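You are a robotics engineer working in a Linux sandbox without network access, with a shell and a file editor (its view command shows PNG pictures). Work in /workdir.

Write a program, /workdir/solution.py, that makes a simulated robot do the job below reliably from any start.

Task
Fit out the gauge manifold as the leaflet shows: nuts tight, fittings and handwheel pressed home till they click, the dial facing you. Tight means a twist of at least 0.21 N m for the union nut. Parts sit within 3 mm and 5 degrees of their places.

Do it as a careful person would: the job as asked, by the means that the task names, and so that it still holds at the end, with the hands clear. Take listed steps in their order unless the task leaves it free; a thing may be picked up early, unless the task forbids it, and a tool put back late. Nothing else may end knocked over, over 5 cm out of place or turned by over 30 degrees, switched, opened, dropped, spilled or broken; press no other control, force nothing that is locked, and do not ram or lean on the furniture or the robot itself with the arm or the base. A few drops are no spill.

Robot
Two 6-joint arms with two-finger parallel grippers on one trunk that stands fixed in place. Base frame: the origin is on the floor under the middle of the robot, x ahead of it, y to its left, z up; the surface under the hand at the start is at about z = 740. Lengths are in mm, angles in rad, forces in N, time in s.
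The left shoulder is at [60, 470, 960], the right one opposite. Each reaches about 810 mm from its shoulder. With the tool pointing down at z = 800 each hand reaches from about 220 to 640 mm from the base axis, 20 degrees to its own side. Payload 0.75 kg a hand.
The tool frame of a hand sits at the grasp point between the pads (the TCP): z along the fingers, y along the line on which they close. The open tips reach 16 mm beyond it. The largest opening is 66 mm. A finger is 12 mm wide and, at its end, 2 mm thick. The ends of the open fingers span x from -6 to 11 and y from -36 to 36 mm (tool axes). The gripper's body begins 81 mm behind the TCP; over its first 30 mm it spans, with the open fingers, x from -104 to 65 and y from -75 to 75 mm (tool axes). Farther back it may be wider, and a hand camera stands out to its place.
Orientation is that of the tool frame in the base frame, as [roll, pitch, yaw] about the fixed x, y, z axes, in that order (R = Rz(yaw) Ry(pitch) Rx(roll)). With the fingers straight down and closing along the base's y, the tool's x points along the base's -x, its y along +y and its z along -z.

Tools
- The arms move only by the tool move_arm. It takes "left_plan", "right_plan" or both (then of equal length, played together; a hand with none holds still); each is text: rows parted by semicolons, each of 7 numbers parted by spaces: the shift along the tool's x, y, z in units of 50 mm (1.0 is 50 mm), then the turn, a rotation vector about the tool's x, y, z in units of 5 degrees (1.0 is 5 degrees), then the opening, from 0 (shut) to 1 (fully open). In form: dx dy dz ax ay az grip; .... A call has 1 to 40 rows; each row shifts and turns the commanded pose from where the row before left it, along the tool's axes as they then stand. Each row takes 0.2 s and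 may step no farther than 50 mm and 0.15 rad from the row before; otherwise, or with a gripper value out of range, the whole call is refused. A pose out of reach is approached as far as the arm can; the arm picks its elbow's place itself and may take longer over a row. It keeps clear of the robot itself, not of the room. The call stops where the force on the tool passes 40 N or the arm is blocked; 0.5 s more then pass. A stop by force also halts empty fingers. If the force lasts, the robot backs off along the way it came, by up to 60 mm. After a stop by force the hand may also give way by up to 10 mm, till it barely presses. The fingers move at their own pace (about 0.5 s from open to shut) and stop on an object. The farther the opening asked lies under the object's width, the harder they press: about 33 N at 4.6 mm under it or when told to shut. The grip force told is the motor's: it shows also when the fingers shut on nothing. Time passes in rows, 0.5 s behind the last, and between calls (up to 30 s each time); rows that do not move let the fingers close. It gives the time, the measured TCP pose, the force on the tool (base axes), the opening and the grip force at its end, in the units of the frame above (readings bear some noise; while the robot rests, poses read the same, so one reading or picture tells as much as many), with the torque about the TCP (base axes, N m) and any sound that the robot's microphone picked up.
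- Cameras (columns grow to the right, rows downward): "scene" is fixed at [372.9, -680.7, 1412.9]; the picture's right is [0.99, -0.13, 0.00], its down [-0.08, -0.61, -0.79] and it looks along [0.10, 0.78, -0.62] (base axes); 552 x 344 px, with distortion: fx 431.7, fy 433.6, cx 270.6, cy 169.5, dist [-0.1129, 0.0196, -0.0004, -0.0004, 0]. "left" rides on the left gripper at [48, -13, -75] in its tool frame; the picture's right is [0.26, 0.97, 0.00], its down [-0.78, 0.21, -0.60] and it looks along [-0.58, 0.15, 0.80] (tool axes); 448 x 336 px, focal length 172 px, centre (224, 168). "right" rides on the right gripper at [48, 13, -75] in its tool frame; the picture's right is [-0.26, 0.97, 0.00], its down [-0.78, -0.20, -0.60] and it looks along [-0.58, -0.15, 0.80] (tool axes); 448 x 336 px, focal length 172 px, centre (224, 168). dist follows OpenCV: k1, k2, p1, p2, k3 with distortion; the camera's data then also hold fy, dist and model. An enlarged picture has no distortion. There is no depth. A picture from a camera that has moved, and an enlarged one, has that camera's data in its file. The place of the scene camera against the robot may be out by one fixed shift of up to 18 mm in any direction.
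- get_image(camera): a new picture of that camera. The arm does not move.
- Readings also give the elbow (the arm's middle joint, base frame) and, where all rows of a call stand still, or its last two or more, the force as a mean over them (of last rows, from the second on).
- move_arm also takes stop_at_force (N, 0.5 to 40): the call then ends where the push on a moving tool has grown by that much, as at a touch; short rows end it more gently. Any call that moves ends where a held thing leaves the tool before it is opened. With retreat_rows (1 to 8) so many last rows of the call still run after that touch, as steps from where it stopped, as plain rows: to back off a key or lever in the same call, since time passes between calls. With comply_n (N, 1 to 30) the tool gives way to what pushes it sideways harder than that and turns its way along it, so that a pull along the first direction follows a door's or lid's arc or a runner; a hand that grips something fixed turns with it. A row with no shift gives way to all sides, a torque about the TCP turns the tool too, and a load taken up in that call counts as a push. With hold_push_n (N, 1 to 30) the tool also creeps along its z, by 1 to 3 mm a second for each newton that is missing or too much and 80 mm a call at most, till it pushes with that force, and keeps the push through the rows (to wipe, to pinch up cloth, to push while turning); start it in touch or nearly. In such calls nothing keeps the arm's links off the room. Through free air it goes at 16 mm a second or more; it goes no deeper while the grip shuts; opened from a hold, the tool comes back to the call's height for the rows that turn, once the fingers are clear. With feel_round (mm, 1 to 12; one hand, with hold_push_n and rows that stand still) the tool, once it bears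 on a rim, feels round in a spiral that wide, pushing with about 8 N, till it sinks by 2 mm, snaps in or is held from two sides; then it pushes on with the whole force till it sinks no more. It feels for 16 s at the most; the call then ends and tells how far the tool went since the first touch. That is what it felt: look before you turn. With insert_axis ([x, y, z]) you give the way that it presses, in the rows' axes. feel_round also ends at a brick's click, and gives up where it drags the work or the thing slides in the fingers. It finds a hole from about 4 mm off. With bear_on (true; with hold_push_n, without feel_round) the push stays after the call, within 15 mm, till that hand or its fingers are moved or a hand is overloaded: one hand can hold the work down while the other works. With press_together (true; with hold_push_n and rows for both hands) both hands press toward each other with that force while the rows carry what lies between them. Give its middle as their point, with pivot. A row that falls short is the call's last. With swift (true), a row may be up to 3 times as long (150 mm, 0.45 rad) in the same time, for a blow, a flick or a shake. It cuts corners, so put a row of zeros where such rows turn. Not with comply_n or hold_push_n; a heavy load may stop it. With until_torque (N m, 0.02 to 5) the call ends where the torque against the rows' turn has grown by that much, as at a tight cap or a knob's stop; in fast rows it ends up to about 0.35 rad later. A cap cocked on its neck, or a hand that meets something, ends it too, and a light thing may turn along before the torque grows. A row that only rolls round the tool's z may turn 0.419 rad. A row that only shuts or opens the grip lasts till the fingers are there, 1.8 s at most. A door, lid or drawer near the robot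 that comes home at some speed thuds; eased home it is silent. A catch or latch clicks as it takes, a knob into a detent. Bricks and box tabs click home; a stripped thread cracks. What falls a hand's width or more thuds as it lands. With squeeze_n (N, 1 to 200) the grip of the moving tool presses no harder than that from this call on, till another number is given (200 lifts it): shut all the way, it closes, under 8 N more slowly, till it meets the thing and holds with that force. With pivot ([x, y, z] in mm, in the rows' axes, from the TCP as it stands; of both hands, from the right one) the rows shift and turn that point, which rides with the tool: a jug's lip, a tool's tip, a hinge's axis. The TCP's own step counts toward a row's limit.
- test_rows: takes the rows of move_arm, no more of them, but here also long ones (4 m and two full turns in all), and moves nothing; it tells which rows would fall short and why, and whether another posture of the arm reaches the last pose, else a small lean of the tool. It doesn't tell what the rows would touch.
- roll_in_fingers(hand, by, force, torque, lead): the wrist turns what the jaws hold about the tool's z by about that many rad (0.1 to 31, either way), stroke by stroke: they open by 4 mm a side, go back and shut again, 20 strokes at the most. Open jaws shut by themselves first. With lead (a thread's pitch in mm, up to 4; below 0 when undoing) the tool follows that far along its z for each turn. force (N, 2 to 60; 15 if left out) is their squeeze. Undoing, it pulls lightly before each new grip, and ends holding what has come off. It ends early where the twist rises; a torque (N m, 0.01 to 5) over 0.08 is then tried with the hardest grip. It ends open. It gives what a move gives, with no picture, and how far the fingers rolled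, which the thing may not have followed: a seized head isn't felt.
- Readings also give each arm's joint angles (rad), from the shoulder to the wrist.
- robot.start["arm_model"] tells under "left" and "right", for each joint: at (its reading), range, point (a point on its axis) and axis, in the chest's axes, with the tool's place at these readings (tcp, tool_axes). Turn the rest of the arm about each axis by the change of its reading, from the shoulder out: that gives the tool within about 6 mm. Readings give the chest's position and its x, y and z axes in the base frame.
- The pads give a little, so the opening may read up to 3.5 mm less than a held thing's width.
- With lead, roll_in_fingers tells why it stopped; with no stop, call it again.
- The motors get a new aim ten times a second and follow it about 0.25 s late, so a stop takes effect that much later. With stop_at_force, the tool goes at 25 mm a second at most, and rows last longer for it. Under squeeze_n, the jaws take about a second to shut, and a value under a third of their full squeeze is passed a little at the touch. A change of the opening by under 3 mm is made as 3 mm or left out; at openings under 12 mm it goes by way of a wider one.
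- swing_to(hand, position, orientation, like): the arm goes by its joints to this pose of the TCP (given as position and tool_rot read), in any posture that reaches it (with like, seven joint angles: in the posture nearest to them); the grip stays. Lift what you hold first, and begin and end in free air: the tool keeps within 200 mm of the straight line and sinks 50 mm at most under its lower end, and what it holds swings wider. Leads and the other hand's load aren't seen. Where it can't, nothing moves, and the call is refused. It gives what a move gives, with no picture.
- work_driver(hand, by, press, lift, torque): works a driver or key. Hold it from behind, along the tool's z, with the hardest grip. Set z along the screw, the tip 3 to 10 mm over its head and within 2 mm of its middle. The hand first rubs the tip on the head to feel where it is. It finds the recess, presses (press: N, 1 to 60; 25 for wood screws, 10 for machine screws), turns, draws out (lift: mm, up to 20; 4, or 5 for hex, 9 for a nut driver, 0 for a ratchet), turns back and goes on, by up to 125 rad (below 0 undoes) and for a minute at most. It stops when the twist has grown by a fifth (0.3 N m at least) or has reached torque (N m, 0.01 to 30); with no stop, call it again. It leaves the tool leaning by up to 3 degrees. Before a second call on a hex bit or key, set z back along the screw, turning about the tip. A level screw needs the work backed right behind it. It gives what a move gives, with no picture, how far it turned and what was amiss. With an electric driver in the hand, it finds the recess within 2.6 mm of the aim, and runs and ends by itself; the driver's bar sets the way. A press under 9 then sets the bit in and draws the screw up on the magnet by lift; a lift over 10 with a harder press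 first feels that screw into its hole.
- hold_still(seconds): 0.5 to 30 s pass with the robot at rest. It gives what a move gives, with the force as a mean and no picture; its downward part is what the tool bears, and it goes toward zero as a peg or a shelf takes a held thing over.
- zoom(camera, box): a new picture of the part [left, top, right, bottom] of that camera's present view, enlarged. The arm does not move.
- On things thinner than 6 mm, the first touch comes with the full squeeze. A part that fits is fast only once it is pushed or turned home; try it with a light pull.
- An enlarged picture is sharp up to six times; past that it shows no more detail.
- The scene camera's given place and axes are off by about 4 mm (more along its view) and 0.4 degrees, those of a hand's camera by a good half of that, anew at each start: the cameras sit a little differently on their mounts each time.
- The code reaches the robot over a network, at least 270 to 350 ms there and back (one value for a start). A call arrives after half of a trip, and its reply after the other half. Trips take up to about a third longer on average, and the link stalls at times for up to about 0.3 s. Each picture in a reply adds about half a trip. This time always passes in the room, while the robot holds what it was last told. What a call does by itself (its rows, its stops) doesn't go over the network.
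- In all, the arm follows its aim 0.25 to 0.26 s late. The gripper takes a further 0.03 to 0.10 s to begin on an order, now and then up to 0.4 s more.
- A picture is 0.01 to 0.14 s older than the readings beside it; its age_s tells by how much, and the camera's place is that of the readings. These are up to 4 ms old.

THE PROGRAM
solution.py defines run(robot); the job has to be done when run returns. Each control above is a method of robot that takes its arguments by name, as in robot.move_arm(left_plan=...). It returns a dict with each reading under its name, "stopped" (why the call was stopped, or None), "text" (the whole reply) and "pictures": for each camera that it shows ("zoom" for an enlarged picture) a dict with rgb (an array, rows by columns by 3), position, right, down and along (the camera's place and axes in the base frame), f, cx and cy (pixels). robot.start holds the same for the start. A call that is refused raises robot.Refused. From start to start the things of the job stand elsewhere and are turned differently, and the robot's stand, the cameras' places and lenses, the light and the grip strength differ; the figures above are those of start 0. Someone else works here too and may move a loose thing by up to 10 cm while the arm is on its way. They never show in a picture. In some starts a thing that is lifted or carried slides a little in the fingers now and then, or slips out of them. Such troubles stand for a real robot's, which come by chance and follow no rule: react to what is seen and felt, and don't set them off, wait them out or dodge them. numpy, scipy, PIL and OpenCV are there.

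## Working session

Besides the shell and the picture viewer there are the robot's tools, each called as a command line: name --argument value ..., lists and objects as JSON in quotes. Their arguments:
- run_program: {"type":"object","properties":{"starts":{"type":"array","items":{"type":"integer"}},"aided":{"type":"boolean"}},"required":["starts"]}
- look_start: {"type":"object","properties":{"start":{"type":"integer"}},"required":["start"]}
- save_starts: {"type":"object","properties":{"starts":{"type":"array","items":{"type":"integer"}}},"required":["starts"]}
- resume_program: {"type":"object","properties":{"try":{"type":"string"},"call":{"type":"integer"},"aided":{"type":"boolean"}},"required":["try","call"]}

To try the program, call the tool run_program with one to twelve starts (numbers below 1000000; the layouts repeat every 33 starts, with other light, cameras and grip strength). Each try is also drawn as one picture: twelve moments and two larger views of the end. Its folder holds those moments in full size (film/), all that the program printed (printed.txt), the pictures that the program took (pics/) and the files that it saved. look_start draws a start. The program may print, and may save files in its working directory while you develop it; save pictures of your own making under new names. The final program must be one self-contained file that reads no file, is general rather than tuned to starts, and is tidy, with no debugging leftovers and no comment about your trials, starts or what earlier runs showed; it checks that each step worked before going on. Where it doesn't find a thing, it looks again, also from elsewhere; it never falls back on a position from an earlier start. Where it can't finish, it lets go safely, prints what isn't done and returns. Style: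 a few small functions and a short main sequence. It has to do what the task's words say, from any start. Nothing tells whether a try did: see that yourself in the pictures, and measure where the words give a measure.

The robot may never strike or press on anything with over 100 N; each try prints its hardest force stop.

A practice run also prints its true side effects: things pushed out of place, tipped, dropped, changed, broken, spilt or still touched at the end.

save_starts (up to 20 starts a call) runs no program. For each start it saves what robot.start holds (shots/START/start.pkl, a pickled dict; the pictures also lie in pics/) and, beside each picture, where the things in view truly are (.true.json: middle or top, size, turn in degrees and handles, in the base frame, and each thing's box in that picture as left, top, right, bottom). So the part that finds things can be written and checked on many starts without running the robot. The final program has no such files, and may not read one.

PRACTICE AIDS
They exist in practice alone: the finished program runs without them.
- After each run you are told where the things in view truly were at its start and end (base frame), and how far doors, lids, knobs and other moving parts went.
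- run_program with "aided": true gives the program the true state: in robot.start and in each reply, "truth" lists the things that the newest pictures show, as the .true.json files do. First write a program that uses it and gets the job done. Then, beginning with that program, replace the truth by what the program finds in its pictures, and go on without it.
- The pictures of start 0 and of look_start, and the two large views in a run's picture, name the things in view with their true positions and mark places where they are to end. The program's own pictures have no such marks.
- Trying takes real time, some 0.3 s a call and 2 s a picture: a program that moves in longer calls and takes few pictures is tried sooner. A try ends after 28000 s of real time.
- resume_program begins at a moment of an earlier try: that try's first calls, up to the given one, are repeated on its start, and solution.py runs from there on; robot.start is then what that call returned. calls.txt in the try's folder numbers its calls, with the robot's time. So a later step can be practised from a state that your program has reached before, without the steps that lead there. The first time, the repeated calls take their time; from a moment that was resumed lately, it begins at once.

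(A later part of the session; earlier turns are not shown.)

```bash
cd /workdir/dev; cat src/40_cell.py src/45_plan.py
```

```text
# ---------------------------------------------------------------- the cell

COUNTS = {"ferrule": 4, "nut": 4, "handwheel": 1, **dict.fromkeys(SLOTS, 1)}
AREA = vec(-215, -420), vec(236, 245)


def undistorted(data):
    lens = np.array([[data["f"], 0, data["cx"]], [0, data.get("fy", data["f"]), data["cy"]], [0, 0, 1]])
    square = lens * [[1], [0], [1]] + [[0, 0, 0], [0, data["f"], data["cy"]], [0, 0, 0]]
    return dict(data, rgb=cv2.undistort(data["rgb"], lens, vec(*data.get("dist", [0] * 5)), None, square))


def in_slot(kind, heading=0.0):
    return upright([RACK_X, SLOTS[kind], 4.0], np.radians(heading))


class Cell:
    """Both arms and all that is known of the things on the bench."""

    def __init__(self, robot):
        self.robot = robot
        self.arms = [Arm(robot, "left"), Arm(robot, "right")]
        self.parts = [Part(kind, in_slot(kind)) for kind in SLOTS]
        self.lost = []
        self.active = None

    def solids(self, *but):
        held = [arm.held for arm in self.arms]
        return fixture_solids() + [s for part in self.parts if part not in (*but, *held) for s in part.solids()]

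    def obstacles(self, *but):
        """All solids, with the bench and the leaflet that leans behind the rack."""
        edge = max([232] + [part.foot[0] + 14 for part in self.parts if part.standing])
        leaflet = [solid(edge + 100 + 0.45 * z, -60, z, 280, 100, 400) for z in range(0, 280, 25)]
        return np.array(self.solids(*but) + leaflet + [solid(0, 0, -100, 0, 1000, 1000)])

    def spare(self, kind):
        return [part for part in self.parts if part.kind == kind and not part.fitted]

    def missing(self):
        return [kind for kind, count in COUNTS.items() if sum(part.kind == kind for part in self.parts) < count]

    def lose(self, part):
        self.parts.remove(part)
        self.lost.append(part)

    # Getting about.

    @staticmethod
    def parked(arm):
        waist = arm.calibration[3]
        return Pose(arm.shoulder + rot_z(waist) @ vec(200, -70 * arm.side, 20), attitude(np.degrees(waist), 0))

    def travel(self, arm, goal):
        """Take an arm to a pose, with the other one out of its way."""
        if self.active not in (None, arm):
            self.travel(self.active, self.parked(self.active))
        self.active = arm
        arm.drive(route(arm, goal, self.obstacles()))

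    @staticmethod
    def view_of(arm, target, yaw, tilt, distance, ahead=0.3):
        """A high tool pose whose camera has the target in view, clear of the fingers."""
        R = attitude(arm.heading_to(target) + yaw, tilt)
        view = Pose(target - R @ (distance * arm.eye.R @ unit(vec(0, -ahead, 1)) + arm.eye.p), R)
        return arm.within_reach(view.shifted(UP * max(0, 160 - view.p[2])), 575)

    # Finding the manifold.

    def overviews(self):
        """Pictures in the base frame: the scene camera's, then each hand's from several sides."""
        yield Picture(undistorted(self.robot.get_image(camera="scene")["pictures"]["scene"]))
        for arm in self.arms:
            for yaw, tilt in ((-35, 0), (-60, 0), (-45, -20), (-10, 0), (0, 0)):
                arm.swing(Pose(self.parked(arm).p, attitude(yaw * arm.side, tilt)))
                yield arm.picture()

    def find_manifold(self):
        for arm in self.arms:
            arm.measure_mount()
            arm.place_in(upright([0, 0, 0]))
            arm.swing(self.parked(arm))
            arm.swing_exactly(self.parked(arm))
        manifold = next(filter(None, map(guess_manifold, self.overviews())), None)
        if not manifold:
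            raise Failed("the manifold was not found")
        for arm in self.arms:
            arm.place_in(manifold)

    def calibrate(self, arm):
        """Let an arm learn where it stands from views of the manifold."""
        views = (0, 5, 300), (-35, 15, 260), (0, 35, 250), (35, 15, 240), (15, -5, 220)
        for count, (yaw, tilt, distance) in enumerate(3 * views):
            self.travel(arm, self.view_of(arm, vec(20, (20 - 4 * count) * arm.side, 30), yaw * arm.side, tilt, distance))
            arm.sight(arm.picture(), self.solids())
            if len(arm.sightings) == len(views):
                return
        raise Failed(f"the {arm.name} arm could not make out the manifold")

    # Finding the parts.

    def identify(self, arm, spot):
        """Look closely at a spot on the bench, and take note of the part that is there."""
        fallen = {part.kind for part in self.lost}
        pic, finds = arm.picture(spot, 85 if fallen & set(SLOTS) else 42), []
        for kind in COUNTS:
            for tilt in RESTS[kind] if kind in fallen else [0] * (kind not in SLOTS):
                fit = locate_part(pic, kind, rest_guesses(kind, tilt, spot), self.solids())
                part = Part(kind, fit.pose)
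                if fit.found >= 45 and fit.share > 0.68 and looks_right(pic, part):
                    finds.append((fit.merit, part))
        if finds:
            self.note(max(finds, key=lambda find: find[0])[1])

    def note(self, part):
        self.parts = [known for known in self.parts if known.fitted or known.kind != part.kind
                      or np.linalg.norm(known.middle - part.middle) > 13] + [part]
        self.lost = [gone for gone in self.lost if gone.kind in self.missing()]

    def scan(self, arm):
        """Take note of the parts in an arm's view that were not known."""
        pic, tried = arm.picture(), []
        arm.sight(pic, self.solids())
        for part in self.lost:
            for pose in [part.pose] + [in_slot(kind) for kind in SLOTS if kind == part.kind]:
                if part in self.lost and pic.shows(pic.project(pose.p)) and self.look_at(arm, back := Part(part.kind, pose)):
                    self.note(back)
        for uv in strange_spots(pic, self.solids()):
            spot = pic.on_level(uv, 10)
            known = [s for part in self.parts for s in part.solids()] + tried
            if (self.missing() and (AREA[0] < spot[:2]).all() and (spot[:2] < AREA[1]).all()
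                    and np.linalg.norm(spot - pic.pose.p) < 450 and distances(spot, known).min() > 9):
                tried.append(solid(*spot[:2], 0, 20))
                self.identify(arm, spot)
        return pic

    def search(self):
        """Look over the bench, always where least has been seen, until no part is missing."""
        self.active.grip(FULL_OPENING)
        pic, solids = self.scan(self.active), self.solids()
        spots = lattice(*(np.arange(low, high, 18) for low, high in zip(*AREA)), [8])
        spots = spots[distances(spots, solids).min(1) > 6]
        last = self.lost[-1].foot if self.lost else vec(0, 0, 0)
        promise = np.exp(-np.linalg.norm(spots - last, axis=1) / (70 if self.lost else 250))
        views = [(arm, self.view_of(arm, target, yaw, tilt, 290, 0.45)) for arm in self.arms
                 for target in lattice([-120, 20, 170], arm.side * vec(160, 20, -110) - 30, [0])
                 for yaw, tilt in ((-30, 0), (30, 0), (0, 25))]
        seen = np.array([in_view(pic, view @ arm.eye, spots, solids) for arm, view in views])
        for _ in range(20):
            if not self.missing():
                return
            best = np.argmax(seen @ promise * [2 if arm is self.active else 1 for arm, _ in views])
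            promise[seen[best]] *= 0.1
            seen[best] = False
            arm, view = views[best]
            with suppress(Upset):
                self.travel(arm, view)
                arm.grip(FULL_OPENING)
                self.scan(arm)

    def look_at(self, arm, part):
        """Measure a part that should be at about its known pose; tell whether it is there."""
        frame = part.pose @ upright(UP * 10)
        if part.standing and part.foot[2] > 2.5:
            spread = spread_in(frame, part.pose, [1, 1, 2], [2.5, 2.5, spin_doubt(part.kind, 5)])
        elif abs(part.pose.R[2, 2]) > 0.97:
            spread = spread_in(frame, part.pose, [4, 4, 1], [0.7, 0.7, spin_doubt(part.kind)])
        else:
            spread = spread_in(upright(part.middle), part.pose, [5, 5, 2], [3, 3, 7])
        pic = arm.picture(part.middle, middle_of(part.kind)[2] + 20)
        fit = locate_part(pic, part.kind, [(part.pose, spread)], self.solids(part))
        if fit.found >= 25 and fit.share > 0.6:
            part.pose = fit.pose
            return True
        return False


# ---------------------------------------------------------------- planning

# Where each part is gripped: its width and the middle of that band; then heights for the fingertips, the best first.
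GRIPS = {"ferrule": (16, 6, [6.5]), "nut": (32, 9.2, [4, 8, 11, 13]), "handwheel": (32, 17.5, [8, 12, 16]),
         "hose": (18, 46, [39, 43]), "vent": (25, 63, [54, 60]), "sensor": (30, 64, [53, 62, 74]), "dial": (49, 71.3, [])}
FINGER_GAP = 4.5
COSTLY = 200.0


def opening_for(kind):
    return GRIPS[kind][0] + 2 * FINGER_GAP


def side_hold(tilt, height, ahead=0.0):
    """The tool's pose in the frame of a round part, with its fingertips down to a height."""
    R, lean = attitude(0, tilt), np.sin(np.radians(tilt))
    return Pose(vec(ahead + 3.4 * lean, 0, height + 4.85 * abs(lean)) - R @ vec(PAD_X, 0, TIP_Z), R)


def centred_hold(R, height, depth):
    """The tool's pose with its fingertips so deep beyond a point on the part's axis."""
    return Pose(UP * height - R @ vec(PAD_X, 0, TIP_Z - depth), R)


def rim_hold(yaw, tilt):
    """The tool's pose in the dial's frame, with the pads on the rim of its case."""
    x, y, z = attitude(yaw, tilt).T
    across = unit(np.cross(z, [1, 0, 0]))
    across *= np.copysign(1, across @ y)
    return centred_hold(np.column_stack([np.cross(across, z), across, z]), GRIPS["dial"][1], 9)


@cache
def holds(kind):
    """All ways to hold a kind of part: their costs, and the tool's poses in the part's frame."""
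    _, middle, heights = GRIPS[kind]
    if kind == "dial":
        ways = [(0, rim_hold(yaw, tilt)) for tilt in range(-136, 137, 4) for yaw in range(-180, 180, 8)]
    else:
        ways = [(6 * rank + 3 * abs(ahead), side_hold(tilt, height, ahead)) for rank, height in enumerate(heights)
                for tilt in (*range(-66, 0, 6), *range(0, 70, 2)) for ahead in ((0, -3, 3) if tilt > 0 else (0,))]
        ways += [(3, centred_hold(attitude(0, tilt), middle, 3.5)) for tilt in range(72, 290, 6)]
    return np.array([cost for cost, _ in ways]), row_of([pose for _, pose in ways])


def row_of(poses):
    return Pose(np.array([pose.p for pose in poses]), np.array([pose.R for pose in poses]))


def spun(kind, frame, hold):
    """Tool poses (hold, spin) for a row of holds, at all spins about the part's axis that make no difference."""
    spins = np.radians([0] if kind == "dial" else np.arange(0, 360, 5))
    return frame @ Pose(np.zeros(3), rot_z(spins)) @ hold[:, None]


def way_out(pose):
    """The steepest way up along which open fingers slide off what lies between them."""
    closing = pose.R[..., 1]
    return unit(UP - closing * closing[..., 2:] + 1e-9)


def strain(arm, poses):
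    """A cost for the arm's posture; infinite out of reach, near the wrist's limits and with the tool too flat."""
    flat = Pose(poses.p.reshape(-1, 3), poses.R.reshape(-1, 3, 3))
    _, _, _, twist, pitch, roll = np.abs(arm.joints_for(flat)).T
    stretch, tilt = arm.stretch(flat), np.degrees(np.arccos(np.clip(-flat.R[:, 2, 2], -1, 1)))
    cost = 0.5 * tilt + 15 * np.abs(flat.R[:, 2, 1]) + 2 * twist + 2 * roll + 0.3 * np.maximum(0, stretch - 555)
    possible = (stretch < 600) & (tilt < 69) & (0.25 < pitch) & (pitch < 2.05) & (twist < 1.5) & (roll < 2.8)
    return np.where(possible, cost, np.inf).reshape(poses.p.shape[:-1])


def room_for(arm, poses, width, solids):
    """For a row of tool poses, the clearance of the fingers, or of the rest of the arm beyond a margin."""
    fingers, body = hand_points(round(width), arm.side)
    waist, lean = inverse(poses.shifted(-arm.shoulder)).T[:2]
    elbows = arm.shoulder + UPPER_ARM * (rot_z(waist) @ rot_y(lean + ELBOW_BEND))[..., 2]
    forearm = np.linspace(poses.p - HAND * poses.R[..., 2], elbows, 12, axis=1)
    room = np.minimum(clearance(forearm, solids, 60) - 38, clearance(poses @ body, solids, 23) - 3)
    if (free := room > -2).any():
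        room[free] = np.minimum(room[free], clearance(poses[free] @ fingers, solids))
    return room


def best_spin(arm, kind, poses, costs, solids, limit):
    """The cost and pose of the best of these tool poses that has room and costs less than the limit."""
    best, order = (limit, None), np.argsort(costs)
    for some in np.split(order, [2, 10]):
        some = some[costs[some] < best[0]]
        if len(some):
            room = room_for(arm, poses[some], opening_for(kind), solids)
            if room.max() > 0:
                raised = poses[some].shifted(25 * way_out(poses[some]))
                room = np.minimum(room, room_for(arm, raised, opening_for(kind), solids))
            total = np.where(room > 0, costs[some] + 2 * np.maximum(0, 4 - room) ** 2, np.inf)
            if total.min() < best[0]:
                best = total.min(), poses[some[total.argmin()]]
    return best


@dataclass
class Seat:
    """A place for a part: its pose there, how far over that it enters, and the most that it is pushed with."""
    pose: Pose
    entry: float = 0.0
    force: float = 2.0
    clicks: bool = False


@dataclass
class Carry:
    cost: float
    arm: Arm
    part: Part
    seat: Seat
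    pick: Pose
    place: Pose


def cheapest(carries):
    return min(filter(None, carries), key=lambda carry: carry.cost, default=None)


def plan_carry(cell, part, seat, limit=COSTLY, solids=None):
    """The cheapest way for one arm to take a part and put it on a seat, if any costs less than the limit."""
    solids, best = cell.obstacles(part) if solids is None else solids, None
    base, hold = holds(part.kind)
    picks, places = spun(part.kind, part.pose, hold), spun(part.kind, seat.pose, hold)
    ways = [(arm, strain(arm, picks), strain(arm, places)) for arm in cell.arms]
    bounds = np.array([base + first.min(1) + second.min(1) for _, first, second in ways])
    for a, h in zip(*np.unravel_index(np.argsort(bounds, None), bounds.shape)):
        if bounds[a, h] >= limit:
            break
        arm, first, second = ways[a]
        taking, pick = best_spin(arm, part.kind, picks[h], first[h], solids, limit - base[h] - second[h].min())
        if pick:
            putting, place = best_spin(arm, part.kind, places[h], second[h], solids, limit - base[h] - taking)
            if place:
                best = Carry(base[h] + taking + putting, arm, part, seat, pick, place)
                limit = best.cost - 1
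    return best


def free_spot(cell, part):
    """A clear place on the bench that both arms reach well."""
    spots = lattice(np.arange(-150, -79, 10), np.arange(-240, 180, 10), [0])
    room = distances(spots + 5 * UP, cell.solids(part)).min(1) - middle_of(part.kind)[2]
    far = np.max([np.linalg.norm((spots - arm.shoulder)[:, :2], axis=1) for arm in cell.arms], 0)
    return spots[np.argmin(far.clip(540) - 8 * room.clip(None, 40))]


def way_stations(cell, part):
    """Where a part can be put down to be taken anew: first upright, then lying."""
    kind, spot = part.kind, free_spot(cell, part)
    if kind in SLOTS:
        yield [Seat(in_slot(kind, heading), 21, 5) for heading in (range(0, 360, 45) if kind == "dial" else [0])]
    else:
        yield [Seat(upright(spot))]
    tilt = {"handwheel": 60, "vent": 85}.get(kind, 90)
    yield [Seat(resting(kind, tilt, heading, spot)) for heading in range(0, 360, 30)]


def plan_detour(cell, parts, seat, stations):
    """The cheapest first carry by way of one of the stations, with the onward carry's cost added."""
    best = None
    for station in stations:
        onward = plan_carry(cell, Part(parts[0].kind, station.pose), seat, best.cost if best else COSTLY,
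                            cell.obstacles(*parts[:1 if len(parts) == 1 else 0]))
        for part in parts if onward else []:
            if carry := plan_carry(cell, part, station, min(COSTLY, best.cost - onward.cost) if best else COSTLY):
                carry.cost += onward.cost
                best = carry
    return best


def plan_rescue(cell, kind, seat):
    """A carry for a small part that would be harder to get at once this seat is filled."""
    for part in cell.parts:
        if not part.fitted and part.kind not in SLOTS and np.hypot(*(part.foot - seat.pose.p)[:2]) < 150:
            station = next(way_stations(cell, part))[0]
            now = plan_carry(cell, part, station)
            later = np.vstack([cell.obstacles(part), Part(kind, seat.pose).solids()])
            if now and not plan_carry(cell, part, station, max(40, now.cost + 6), later):
                return part.kind == kind and plan_carry(cell, part, seat, now.cost + 25) or now
    return None


def plan_next(cell, kind, seat):
    """The next carry toward filling a seat: straight there, to a way station, or of a part that is in the way."""
    spare, direct = cell.spare(kind), None
    for part in spare:
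        direct = plan_carry(cell, part, seat, direct.cost if direct else COSTLY) or direct
    if direct and (direct.cost < 50 or kind in SLOTS):
        return direct
    for stations in way_stations(cell, spare[0]):
        detour = plan_detour(cell, spare, seat, stations)
        if direct and (not detour or direct.cost < detour.cost + 15):
            return direct
        if detour:
            return detour
    return plan_clearing(cell, spare, seat)


def plan_clearing(cell, spare, seat):
    """A carry that takes some other part out of the way of one of these."""
    station, freed = next(way_stations(cell, spare[0]))[0], []
    for other in cell.parts:
        for part in spare:
            if not other.fitted and other is not part and np.linalg.norm(other.middle - part.middle) < 190:
                solids = cell.obstacles(part, other)
                if carry := cheapest(plan_carry(cell, part, goal, solids=solids) for goal in (station, seat)):
                    freed.append((carry.cost + 30 * (other.kind == "dial"), other))
    for _, other in sorted(freed, key=lambda way: way[0]):
        *_, stations = islice(way_stations(cell, other), 2 if other.kind in SLOTS else 1)
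        if carry := plan_detour(cell, [other], seat_for(other.kind), stations):
            return carry
    raise Failed(f"no arm can get at the {spare[0].kind}")


def seat_for(kind, port=None):
    """A part's seat on the manifold."""
    if kind == "handwheel":
        return Seat(upright([0, VALVE_Y, 49.5]), 12.5, 32, clicks=True)
    if kind in PORTS:
        return Seat(upright([0, PORTS[kind], 38.0]), 28.2, 32, clicks=True)
    height, entry, force = {"ferrule": (51.7, 4.3, 30), "nut": (51.7, 5.3, 6)}[kind]
    return Seat(upright([0, PORTS[port or "dial"], height]), entry, force)


def plan_strokes(cell, nut):
    """The arm, its hold on the nut and the first and last turn of that hold that screw the nut best."""
    solids, best = cell.obstacles(nut), (-np.inf, None)
    for arm in cell.arms:
        spins = np.radians(arm.heading_to(nut.foot) + np.arange(-85, 86, 5))
        for tilt in range(0, 48, 4):
            hold, run = side_hold(tilt, 4, -PAD_X * np.cos(np.radians(tilt)) ** 8), []
            poses = Pose(nut.foot, rot_z(spins)) @ hold
            free = (strain(arm, poses) < 17 + 0.5 * tilt) & (room_for(arm, poses, opening_for("nut"), solids) > 2)
            for spin, usable in zip(spins, free):
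                run = run + [spin] if usable else []
                merit = min(5 * len(run), 175) - 2.5 * tilt
                if len(run) > 6 and merit > best[0]:
                    best = merit, (arm, hold, run[-1], run[0])
    if not best[1]:
        raise Failed("no arm can turn the nut")
    return best[1]


def path_room(arm, path, solids):
    """The least clearance along a path of joint angles."""
    poses = row_of([arm.tool_at(q) for q in path])
    room = room_for(arm, poses, max(arm.width, arm.opening), solids).min()
    return min(room, clearance(poses @ arm.grasp @ hull_points(arm.held.kind), solids).min()) if arm.held else room


def route(arm, goal, solids):
    """Joint angles that lead up, across and down to the goal, as low as leaves good room."""
    start, best = arm.pose, (0.0, None)
    cramped = min(0, path_room(arm, [arm.q], solids))
    for height in range(0, 290, 20):
        over = [arm.within_reach(pose.shifted(UP * max(height - pose.p[2], rise)), 601)
                for pose, rise in ((start, 0), (goal, 10))]
        across = by_joints(arm.joints_for(over[0]), arm.joints_for(over[1]))
        up, down = arm.straight(over[0], 25), arm.straight(goal, 10, over[1])
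        room = min(path_room(arm, across, solids) - 6, path_room(arm, up, solids) + 3 - cramped,
                   path_room(arm, down, solids) + 3)
        if room > best[0] + 1:
            best = room, up + across + down
        if room > 7:
            break
    if not best[1]:
        raise Upset("there is no free way")
    return best[1]
```

```bash
cd /workdir/dev; cat src/50_moves.py src/60_main.py; cat xh.py xt.py build.py lk.py
```

```text
# ---------------------------------------------------------------- handling

THREAD_PITCH, TIGHT_NUT_Z = 1.5, 47.7
NUDGES = [vec(0, 0, 0), vec(0, 0, 0), vec(0.9, 0, 0), vec(-0.9, 0, 0), vec(0, 0.9, 0), vec(0, -0.9, 0)]


def matched(kind, pose, onto):
    """The pose `onto` of a part, spun about its axis to be most like `pose` unless its facing matters."""
    return onto if kind == "dial" else Pose(onto.p, turn(np.cross(pose.R[:, 2], onto.R[:, 2])) @ pose.R)


def pick(cell, carry):
    """Look at the part from just over it, then grip it and lift it clear."""
    arm, part, planned = carry.arm, carry.part, carry.part.pose
    way, top = way_out(carry.pick), (planned @ hull_points(part.kind))[:, 2].max()
    arm.opening = opening_for(part.kind)
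    cell.travel(arm, carry.pick.shifted(way * np.clip(top + 10 - (carry.pick @ PAD)[2], 16, 32)))
    arm.sight(arm.picture(), cell.solids())
    if not cell.look_at(arm, part):
        cell.lose(part)
        raise Upset(f"the {part.kind} is not where it was")
    goal = matched(part.kind, planned, part.pose) @ planned.inv() @ carry.pick
    if np.linalg.norm(goal.p - carry.pick.p) > 5:
        raise Upset(f"the {part.kind} has shifted")
    sunk = depth_in_hole(part)
    arm.lower(Pose(goal.p, carry.pick.R) if sunk else goal, PAD, 0.8, way)
    arm.grip(0)
    if abs(arm.width + 1.5 - GRIPS[part.kind][0]) > 5:
        cell.lose(part)
        raise Upset(f"the fingers did not close on the {part.kind}")
    arm.held, arm.grasp = part, arm.pose.inv() @ part.pose
    arm.grasp.p[1] -= (arm.grasp @ (UP * GRIPS[part.kind][1]))[1]
    if sunk:
        draw_out(arm, sunk)
    arm.go(arm.pose.shifted(UP * 12), step=6)
    arm.look_in_hand()


def depth_in_hole(part):
    """How deep a fitting's stem stands in the rack or in a port."""
    rim = 25 if part.foot[0] > RACK_X / 2 else 66
    return max(0, rim - part.foot[2]) if part.kind in SLOTS and part.standing else 0


def draw_out(arm, depth):
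    """Lift the held fitting out of its hole in short steps, pulling a little harder where it binds."""
    foot = (arm.pose @ arm.grasp).p
    point = arm.pose.inv() @ (arm.pose @ arm.grasp @ (UP * GRIPS[arm.held.kind][1]))
    start, pull, height = arm.pose.shifted((foot - arm.pose @ point) * [1, 1, 0]), 0.0, 0.0
    for _ in range(40):
        before, height = height, arm.press(start, point, -pull, -4.0)
        pull = pull + 1.5 if height - before < 1.5 else pull / 2
        if height > depth + 2:
            return
        if pull > 12:
            break
    release(arm)
    raise Upset("a fitting is stuck in its hole")


def aim(carry):
    """The tool's pose that has the part, as it now sits in the fingers, on its seat."""
    grasp = carry.arm.grasp
    return matched(carry.part.kind, carry.place @ grasp, carry.seat.pose) @ grasp.inv()


def push_home(arm, goal, seat):
    """Press the held part down, gently till it has entered, then harder as it sticks; tell whether it got home."""
    foot, force, height = arm.grasp.p, 0.0, seat.entry + 2
    for _ in range(80):
        before, height = height, arm.press(goal, foot, force, 1.0 if height > seat.entry - 3 else 2.5)
        most = seat.force if height < seat.entry - 1.2 else min(3, seat.force)
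        stuck = before - height < 0.4
        if seat.clicks and height < 6 and "snap" in arm.reply["text"]:
            return True
        if (height < (-7 if seat.clicks else 0.3) or stuck and force >= most
                or np.hypot(*(arm.pose @ foot - goal @ foot)[:2]) > 7):
            break
        force = min(most, force + stuck * max(1.0, force / 4))
    return not seat.clicks and height < 2


def put(cell, carry):
    """Bring the held part to its seat and let go of it there."""
    arm, seat = carry.arm, carry.seat
    cell.travel(arm, aim(carry).shifted(UP * (seat.entry + 14)))
    for nudge in NUDGES:
        arm.sight(arm.picture(), cell.solids())
        arm.look_in_hand()
        goal = aim(carry).shifted(nudge)
        arm.lower(goal.shifted(UP * (seat.entry + 2)), arm.grasp.p, 0.5 if seat.entry else 3)
        home = push_home(arm, goal, seat)
        arm.ease()
        if home or (arm.pose @ arm.grasp).p[2] < seat.pose.p[2] + seat.entry - 4:
            release(arm)
            return home
        arm.go(goal.shifted(UP * (seat.entry + 10)), step=4)
    raise Upset(f"the {carry.part.kind} does not go in")


def release(arm):
    part, arm.held = arm.held, None
    part.pose = arm.pose @ arm.grasp
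    arm.grip(opening_for(part.kind))
    arm.go(arm.pose.shifted(way_out(arm.pose) * 22), step=8)


def sits_at(part, pose):
    tilt = np.degrees(np.linalg.norm(matched(part.kind, part.pose, pose).minus(part.pose)[3:]))
    return np.linalg.norm(part.foot - pose.p) < 2.8 and tilt < 6


def carry_out(cell, carry):
    """Do one carry; tell whether the part was then seen to sit on its seat."""
    pick(cell, carry)
    home = put(cell, carry)
    if home:
        carry.part.pose = matched(carry.part.kind, carry.part.pose, carry.seat.pose)
    if not cell.look_at(carry.arm, carry.part):
        cell.lose(carry.part)
        return False
    return home and sits_at(carry.part, carry.seat.pose)


def lay_aside(cell, arm):
    """Put the held part down wherever it can go as it is held."""
    part, hold = arm.held, row_of([arm.grasp.inv()])
    for stations in way_stations(cell, part):
        for seat in stations:
            poses = spun(part.kind, seat.pose, hold)[0]
            _, place = best_spin(arm, part.kind, poses, strain(arm, poses), cell.obstacles(), COSTLY)
            if place:
                return put(cell, Carry(0, arm, part, seat, place, place))
    raise Failed(f"there is no place to put the {part.kind} down")


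def recover(cell):
    """After an upset, free the working hand and raise it."""
    arm = cell.active
    for _ in range(3):
        with suppress(Upset):
            if arm.held and not arm.holding:
                arm.held.pose = arm.pose @ arm.grasp
                cell.lose(arm.held)
                arm.held = None
            if arm.held:
                lay_aside(cell, arm)
            arm.grip(max(arm.opening, arm.width + 2 * FINGER_GAP * (arm.opening == 0)))
            arm.go(arm.within_reach(arm.pose.shifted(way_out(arm.pose) * np.clip(110 - arm.pose.p[2], 0, 40))), step=10)
            return
    raise Failed("the hand could not be freed")


def turn_stroke(arm, nut, span, stepwise):
    """Turn the gripped nut by up to `span` degrees; tell how far it went and whether it came tight."""
    start, angle, twists = arm.pose, 0.0, [0.0]

    def joints_at(degrees):
        return arm.joints_for(start.swung(nut.foot, -np.radians(degrees)).shifted(-UP * THREAD_PITCH * degrees / 360))

    if not stepwise:
        arm.drive([joints_at(degrees) for degrees in np.linspace(0, span, int(span / 7) + 2)[1:]], push=3, until_torque=0.3)
        return np.degrees(-arm.pose.minus(start)[5]) % 360, False
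    while angle < span - 2:
        angle = min(angle + (3 if twists[-1] > 0.19 else 14), span)
        arm.drive([joints_at(angle)], push=3)
        twists.append(arm.twist)
        if min(twists[-2:]) > 0.35 or sum(twists[-5:]) > 5 * 0.3:
            return angle, True
    return angle, False


def screw(cell, nut):
    """Screw a nut down, stroke by stroke, till the wrist feels that it is tight."""
    arm, hold, first, last = plan_strokes(cell, nut)
    span, turned, tight = np.degrees(first - last), 0.0, False
    arm.opening = opening_for("nut")
    cell.travel(arm, (upright(nut.foot, first) @ hold).shifted(UP * 22))
    arm.sight(arm.picture(), cell.solids())
    while not tight:
        if turned > 1600:
            raise Failed("a nut does not come tight")
        arm.lower(upright(nut.foot, first) @ hold, PAD, 1.0)
        arm.grip(0)
        stepwise = nut.foot[2] - THREAD_PITCH * span / 360 < TIGHT_NUT_Z + 1
        angle, tight = turn_stroke(arm, nut, span, stepwise)
        turned += angle
        nut.foot[2] = max(TIGHT_NUT_Z, nut.foot[2] - THREAD_PITCH * angle / 360)
        arm.ease()
        arm.grip(opening_for("nut"))
        if not tight:
            spins = np.linspace(first - np.radians(angle), first, 2 + int(angle / 7))[1:]
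            arm.drive([arm.joints_for(upright(nut.foot, spin) @ hold) for spin in spins])
    arm.go(arm.pose.shifted(UP * 22), step=8)
    seen = Part("nut", upright(nut.foot))
    return cell.look_at(arm, seen) and seen.foot[2] < TIGHT_NUT_Z + 2


# ---------------------------------------------------------------- the job

STEPS = ([(kind, port) for kind in ("ferrule", "nut") for port in PORTS]
         + [(kind, None) for kind in ("hose", "vent", "dial", "sensor", "handwheel")])


def persist(cell, attempt, what, tries=14):
    """Repeat an attempt until it succeeds, recovering from upsets."""
    for _ in range(tries):
        try:
            if result := attempt():
                return result
        except Upset:
            recover(cell)
    raise Failed(f"{what} did not succeed")


def advance(cell, kind, seat):
    """Do the next carry toward filling a seat; give the part once it sits there."""
    if cell.lost or not cell.spare(kind):
        cell.search()
    if not cell.spare(kind):
        raise Failed(f"no {kind} was found")
    carry = plan_rescue(cell, kind, seat) or plan_next(cell, kind, seat)
    if carry_out(cell, carry) and carry.seat is seat:
        carry.part.pose, carry.part.fitted = upright(seat.pose.p), True
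        return carry.part


def do_step(cell, kind, port):
    seat = seat_for(kind, port)
    part = persist(cell, lambda: advance(cell, kind, seat), f"fitting the {kind}")
    if kind == "nut":
        persist(cell, lambda: screw(cell, part), "tightening a nut", 3)


def withdraw(cell):
    """Let go of whatever is held and take the hands clear."""
    if cell.active:
        with suppress(Failed):
            persist(cell, lambda: cell.active.held and recover(cell) or True, "letting go", 2)
        with suppress(Failed):
            persist(cell, lambda: cell.travel(cell.active, cell.parked(cell.active)) or True, "parking", 3)


def run(robot):
    cell, steps = Cell(robot), list(STEPS)
    try:
        cell.find_manifold()
        for arm in cell.arms:
            cell.calibrate(arm)
        cell.search()
        while steps:
            do_step(cell, *steps[0])
            steps.pop(0)
    except (Failed, robot.Refused) as reason:
        print(f"Stopped: {reason}. Not done:", ", ".join(f"{kind} ({port} port)" if port else kind for kind, port in steps))
    withdraw(cell)
import pickle
np.set_printoptions(precision=2,suppress=True,linewidth=170)
LOG=[]
def keep(tag,**k): LOG.append(dict(tag=tag,**k))
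def dump(): pickle.dump(LOG,open('log.pkl','wb'))
def plain(pic): return dict(rgb=pic.rgb.astype(np.uint8),f=pic.f,centre=pic.centre,p=pic.pose.p,R=pic.pose.R,covered=pic.covered)
def true_parts(truth,M=None):
    if M is None:
        d=[t for t in truth if t['name']=='dial gauge'][0]; M=vec(*d['centre'][:2],740)+[-110,40,0]
    return M,[(t['name'],vec(*t['centre'])-M,t['yaw'],t['tilt']) for t in truth]
class Spy:
    """logs every call"""
    def __init__(s,robot):
        s._r=robot; s.start=robot.start; s.Refused=robot.Refused; s.n=0; s.f=open('spy.txt','w'); s.calls=[]; s.truth=None
    def __getattr__(s,name):
        fn=getattr(s._r,name)
        def call(**k):
            r=fn(**k); s.n+=1
            if r.get('truth'): s.truth=r['truth']
            s.calls.append((name,k,{a:b for a,b in r.items() if a not in('pictures','truth','arm_model')}))
            short={a:(b if not a.endswith('_plan') else '%d rows'%(b.count(';')+1)) for a,b in k.items()}
            s.f.write(f'#{s.n} {name} {short}\n'+(r['text']+'\n' if name not in('zoom','get_image') else '')); s.f.flush()
            return r
        return call
    def note(s,*a): s.f.write('>> '+' '.join(str(x) for x in a)+'\n'); s.f.flush()
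    def save(s): pickle.dump(s.calls,open('calls.pkl','wb'))
_drive=Arm.drive
def drive(s,path,*a,**k):
    r=_drive(s,path,*a,**k)
    s.robot.note('goal',np.degrees(path[-1]),'miss',np.degrees(s.q-path[-1]),'read-aim',np.degrees(s.q-s.aim),'sense',s.sense.astype(int),'reach %.0f'%np.linalg.norm(links(s.aim)[0][3]))
    return r
Arm.drive=drive
# dev harness for full runs
import os,functools,time,traceback
os.makedirs('looks',exist_ok=True); LOGF=open('log.txt','w'); T0=time.time()
def say(*a):
    s=' '.join(str(x) for x in a); LOGF.write(f'#{SPY.n} {s}\n'); LOGF.flush(); SPY.note(s)
def r1(v): return str(np.round(v,1).tolist()).replace(' ','')
def tilt_of(R): return np.degrees(np.arccos(np.clip(R[2,2],-1,1)))
def extra(a): return ' '.join(l for l in a.reply['text'].split('\n') if not l.startswith(('left','right','chest','t:','stops so')))
def wrap(owner,name,after=None,before=None):
    f=getattr(owner,name) if owner else globals()[name]
    @functools.wraps(f)
    def g(*a,**k):
        if before: before(*a,**k)
        r=f(*a,**k)
        if after: after(r,*a,**k)
        return r
    setattr(owner,name,g) if owner else globals().__setitem__(name,g)
_init=Failed.__init__
def finit(s,*a): _init(s,*a); say('!!',type(s).__name__,*a)
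Failed.__init__=finit
LAST={}
def after_locate(f,pic,kind,guesses,solids=None):
    LAST.update(f=f,pic=pic,kind=kind,prior=guesses[0][0])
    if 'all' in LAST: LAST['all'].append((f,kind))
wrap(None,'locate_part',after_locate)
def shot(tag):
    f,pic,kind=LAST['f'],LAST['pic'],LAST['kind']; im=(255*(pic.rgb[...,::-1]/255.)**0.8).astype(np.uint8).copy()
    e=part_edges(kind,f.pose.inv()@pic.pose.p); uv=pic.project(f.pose@e[:,0])
    for u,v in uv[pic.shows(uv)]: cv2.circle(im,(int(u*16),int(v*16)),16,(0,255,0),-1,cv2.LINE_AA,4)
    im=cv2.rotate(im,cv2.ROTATE_180); cv2.putText(im,f'{SPY.n} {tag} {kind} {f.found} {f.share:.2f}',(3,20),0,0.7,(0,255,255),2); cv2.imwrite(f'looks/{SPY.n:04d}_{tag}_{kind}.jpg',im)
    pickle.dump(dict(pic=dict(plain(pic),rgb=None),kind=kind,prior=(LAST['prior'].p,LAST['prior'].R),fit=(f.pose.p,f.pose.R)),open(f'looks/{SPY.n:04d}_{tag}_{kind}.pkl','wb')) if f.share<0.75 else None
    return f'{kind} n{f.found} s{f.share:.2f}'
wrap(Cell,'look_at',lambda r,c,a,p:say('look',shot('look'),r,'at',r1(LAST['f'].pose.p),'moved',r1(LAST['f'].pose.p-LAST['prior'].p),'tilt %.1f'%tilt_of(LAST['f'].pose.R),'yaw %.1f'%np.degrees(np.arctan2(*LAST['f'].pose.R[1::-1,0])) if p.kind=='dial' else ''))
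wrap(Arm,'look_in_hand',lambda r,a:say('hand',shot('hand'),'moved(tool)',r1(a.pose.R.T@(LAST['f'].pose.p-LAST['prior'].p)),r1(np.degrees(a.pose.R.T@LAST['f'].pose.minus(LAST['prior'])[3:])),'w',a.width))
def after_identify(r,c,a,spot):
    LAST['f'],LAST['kind']=max(LAST.pop('all'),key=lambda x:x[0].merit); say('spot',r1(spot[:2]),shot('spot'),r1(LAST['f'].pose.p),'tilt %.0f'%tilt_of(LAST['f'].pose.R),'missing',c.missing())
wrap(Cell,'identify',after_identify,lambda *a:LAST.update(all=[]))
wrap(Cell,'search',lambda r,c:say('searched',[(p.kind[0],r1(p.foot[:2])) for p in c.parts if not p.fitted],'missing',c.missing()))
wrap(Cell,'calibrate',lambda r,c,a:say('calibrated',a.name,r1(np.degrees(a.calibration[3:9]))))
wrap(Arm,'measure_mount',lambda r,a:r or say('!! mount not measured',a.name))
wrap(Arm,'sight',lambda f,a,*x:SPY.note('sight',f and (f.found,round(f.share,2))))
wrap(None,'carry_out',lambda r,c,k:say('carried',r),lambda c,k:say('CARRY',k.part.kind,r1(k.part.foot),'tilt %.0f'%tilt_of(k.part.pose.R),k.arm.name,'cost %.0f tool %.0f/%.0f'%(k.cost,180-tilt_of(k.pick.R),180-tilt_of(k.place.R)),'to',r1(k.seat.pose.p)))
PRESS=[]
wrap(Arm,'press',lambda h,a,g,pt,f,sink=1.0:PRESS.append('%.1f@%.0f/%.1f%s'%(h,f,np.hypot(*(a.pose@pt-g@pt)[:2]),'!'+extra(a) if extra(a) else '')))
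def flush(tag):
    say(tag,' '.join(PRESS)); PRESS.clear()
wrap(None,'push_home',lambda r,a,g,s:flush(f'push {r}')); wrap(None,'draw_out',lambda r,*a:flush('draw'))
wrap(None,'recover',None,lambda c:flush('recover'))
N0=[0]
wrap(Arm,'settle',lambda m,a,g,p,t:(say if np.hypot(*m[:2])>t else SPY.note)('settle',SPY.n-N0[0],r1(m)),lambda *a:N0.__setitem__(0,SPY.n))
TW=[]; _tw=Arm.twist.fget
def tw(a): v=_tw(a); TW.append('%.0f'%(100*v)); return v
Arm.twist=property(tw)
def after_stroke(r,a,nut,span,stepwise): say('stroke',a.name,'%.0f/%.0f'%(r[0],span),r[1],'w',a.width,' '.join(TW),extra(a)[:60]); TW.clear()
wrap(None,'turn_stroke',after_stroke)
def flat(x):
    if isinstance(x,Pose): return ('Pose',x.p,x.R)
    if isinstance(x,Part): return ('Part',x.kind,flat(x.pose),x.fitted)
    if isinstance(x,list): return [flat(y) for y in x]
    if isinstance(x,tuple): return ('T',[flat(y) for y in x])
    if isinstance(x,dict): return {k:v for k,v in x.items() if k not in('pictures','truth')}
    return x
def un(x):
    if isinstance(x,list): return [un(y) for y in x]
    if isinstance(x,tuple): return Pose(*x[1:]) if x[0]=='Pose' else Part(x[1],un(x[2]),x[3]) if x[0]=='Part' else tuple(un(x[1]))
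    return x
def checkpoint(c,kind,port):
    k=STEPS.index((kind,port)); say('STEP',k,kind,port,'real %.0fs'%(time.time()-T0))
    pickle.dump(dict(n=SPY.n,k=k,parts=flat(c.parts),lost=flat(c.lost),active=c.active.name,arms=[{k:flat(v) for k,v in vars(a).items() if k!='robot'} for a in c.arms],views={k:dict(v,rgb=np.zeros_like(v['rgb'][...,:1])) for k,v in SPY.start['pictures'].items()}),open(f'ck_{k}.pkl','wb'))
wrap(None,'do_step',None,checkpoint)
def restore(path):
    d=pickle.load(open(path,'rb')); SPY.start=dict(SPY.start,pictures=d['views']); SPY.n=d['n']
    c=Cell.__new__(Cell); c.robot=SPY; c.parts=un(d['parts']); c.lost=un(d['lost']); c.arms=[]
    for v in d['arms']:
        a=Arm.__new__(Arm); vars(a).update({k:un(x) for k,x in v.items()}); a.robot=SPY; c.arms.append(a)
    c.active=next(a for a in c.arms if a.name==d['active']); return c,d['k']
_run=run
def run(robot):
    global SPY
    SPY=Spy(robot)
    try:
        if 'RESUME' in globals():
            c,k=restore(RESUME[0])
            for step in STEPS[k:RESUME[1]]: do_step(c,*step)
            withdraw(c)
        else: _run(SPY)
    except Exception: say(traceback.format_exc()); print(traceback.format_exc()[-300:])
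    say('END real %.0fs'%(time.time()-T0))
import sys,glob,os
os.chdir(os.path.dirname(os.path.abspath(__file__)))
s=''.join(open(f).read() for f in sorted(glob.glob('src/*.py')))
open('sol.py','w').write(s)
for f in sys.argv[1:]: s+='\n\n'+open(f).read()
open('../solution.py','w').write(s)
compile(s,'solution.py','exec')
import sys,glob,cv2
sys.path.insert(0,'/workdir/dev'); from plot import grid
# lk.py cols scale run:n,n,n-m ...
ims=[]; s=float(sys.argv[2])
for a in sys.argv[3:]:
    run,ns=a.split(':'); F=sorted(glob.glob(f'/workdir/runs/{run}/looks/*.jpg'))
    for n in ns.split(','):
        if n[0].isdigit(): lo,hi=(list(map(int,n.split('-')))*2)[:2]; sel=[f for f in F if lo<=int(f.split('/')[-1][:4])<=hi]
        else: sel=[f for f in F if n in f.split('/')[-1]]
        ims+=[cv2.resize(cv2.imread(f),(int(448*s),int(336*s)),interpolation=cv2.INTER_AREA) for f in sel]
grid(ims,int(sys.argv[1]),'/tmp/a.png')
```

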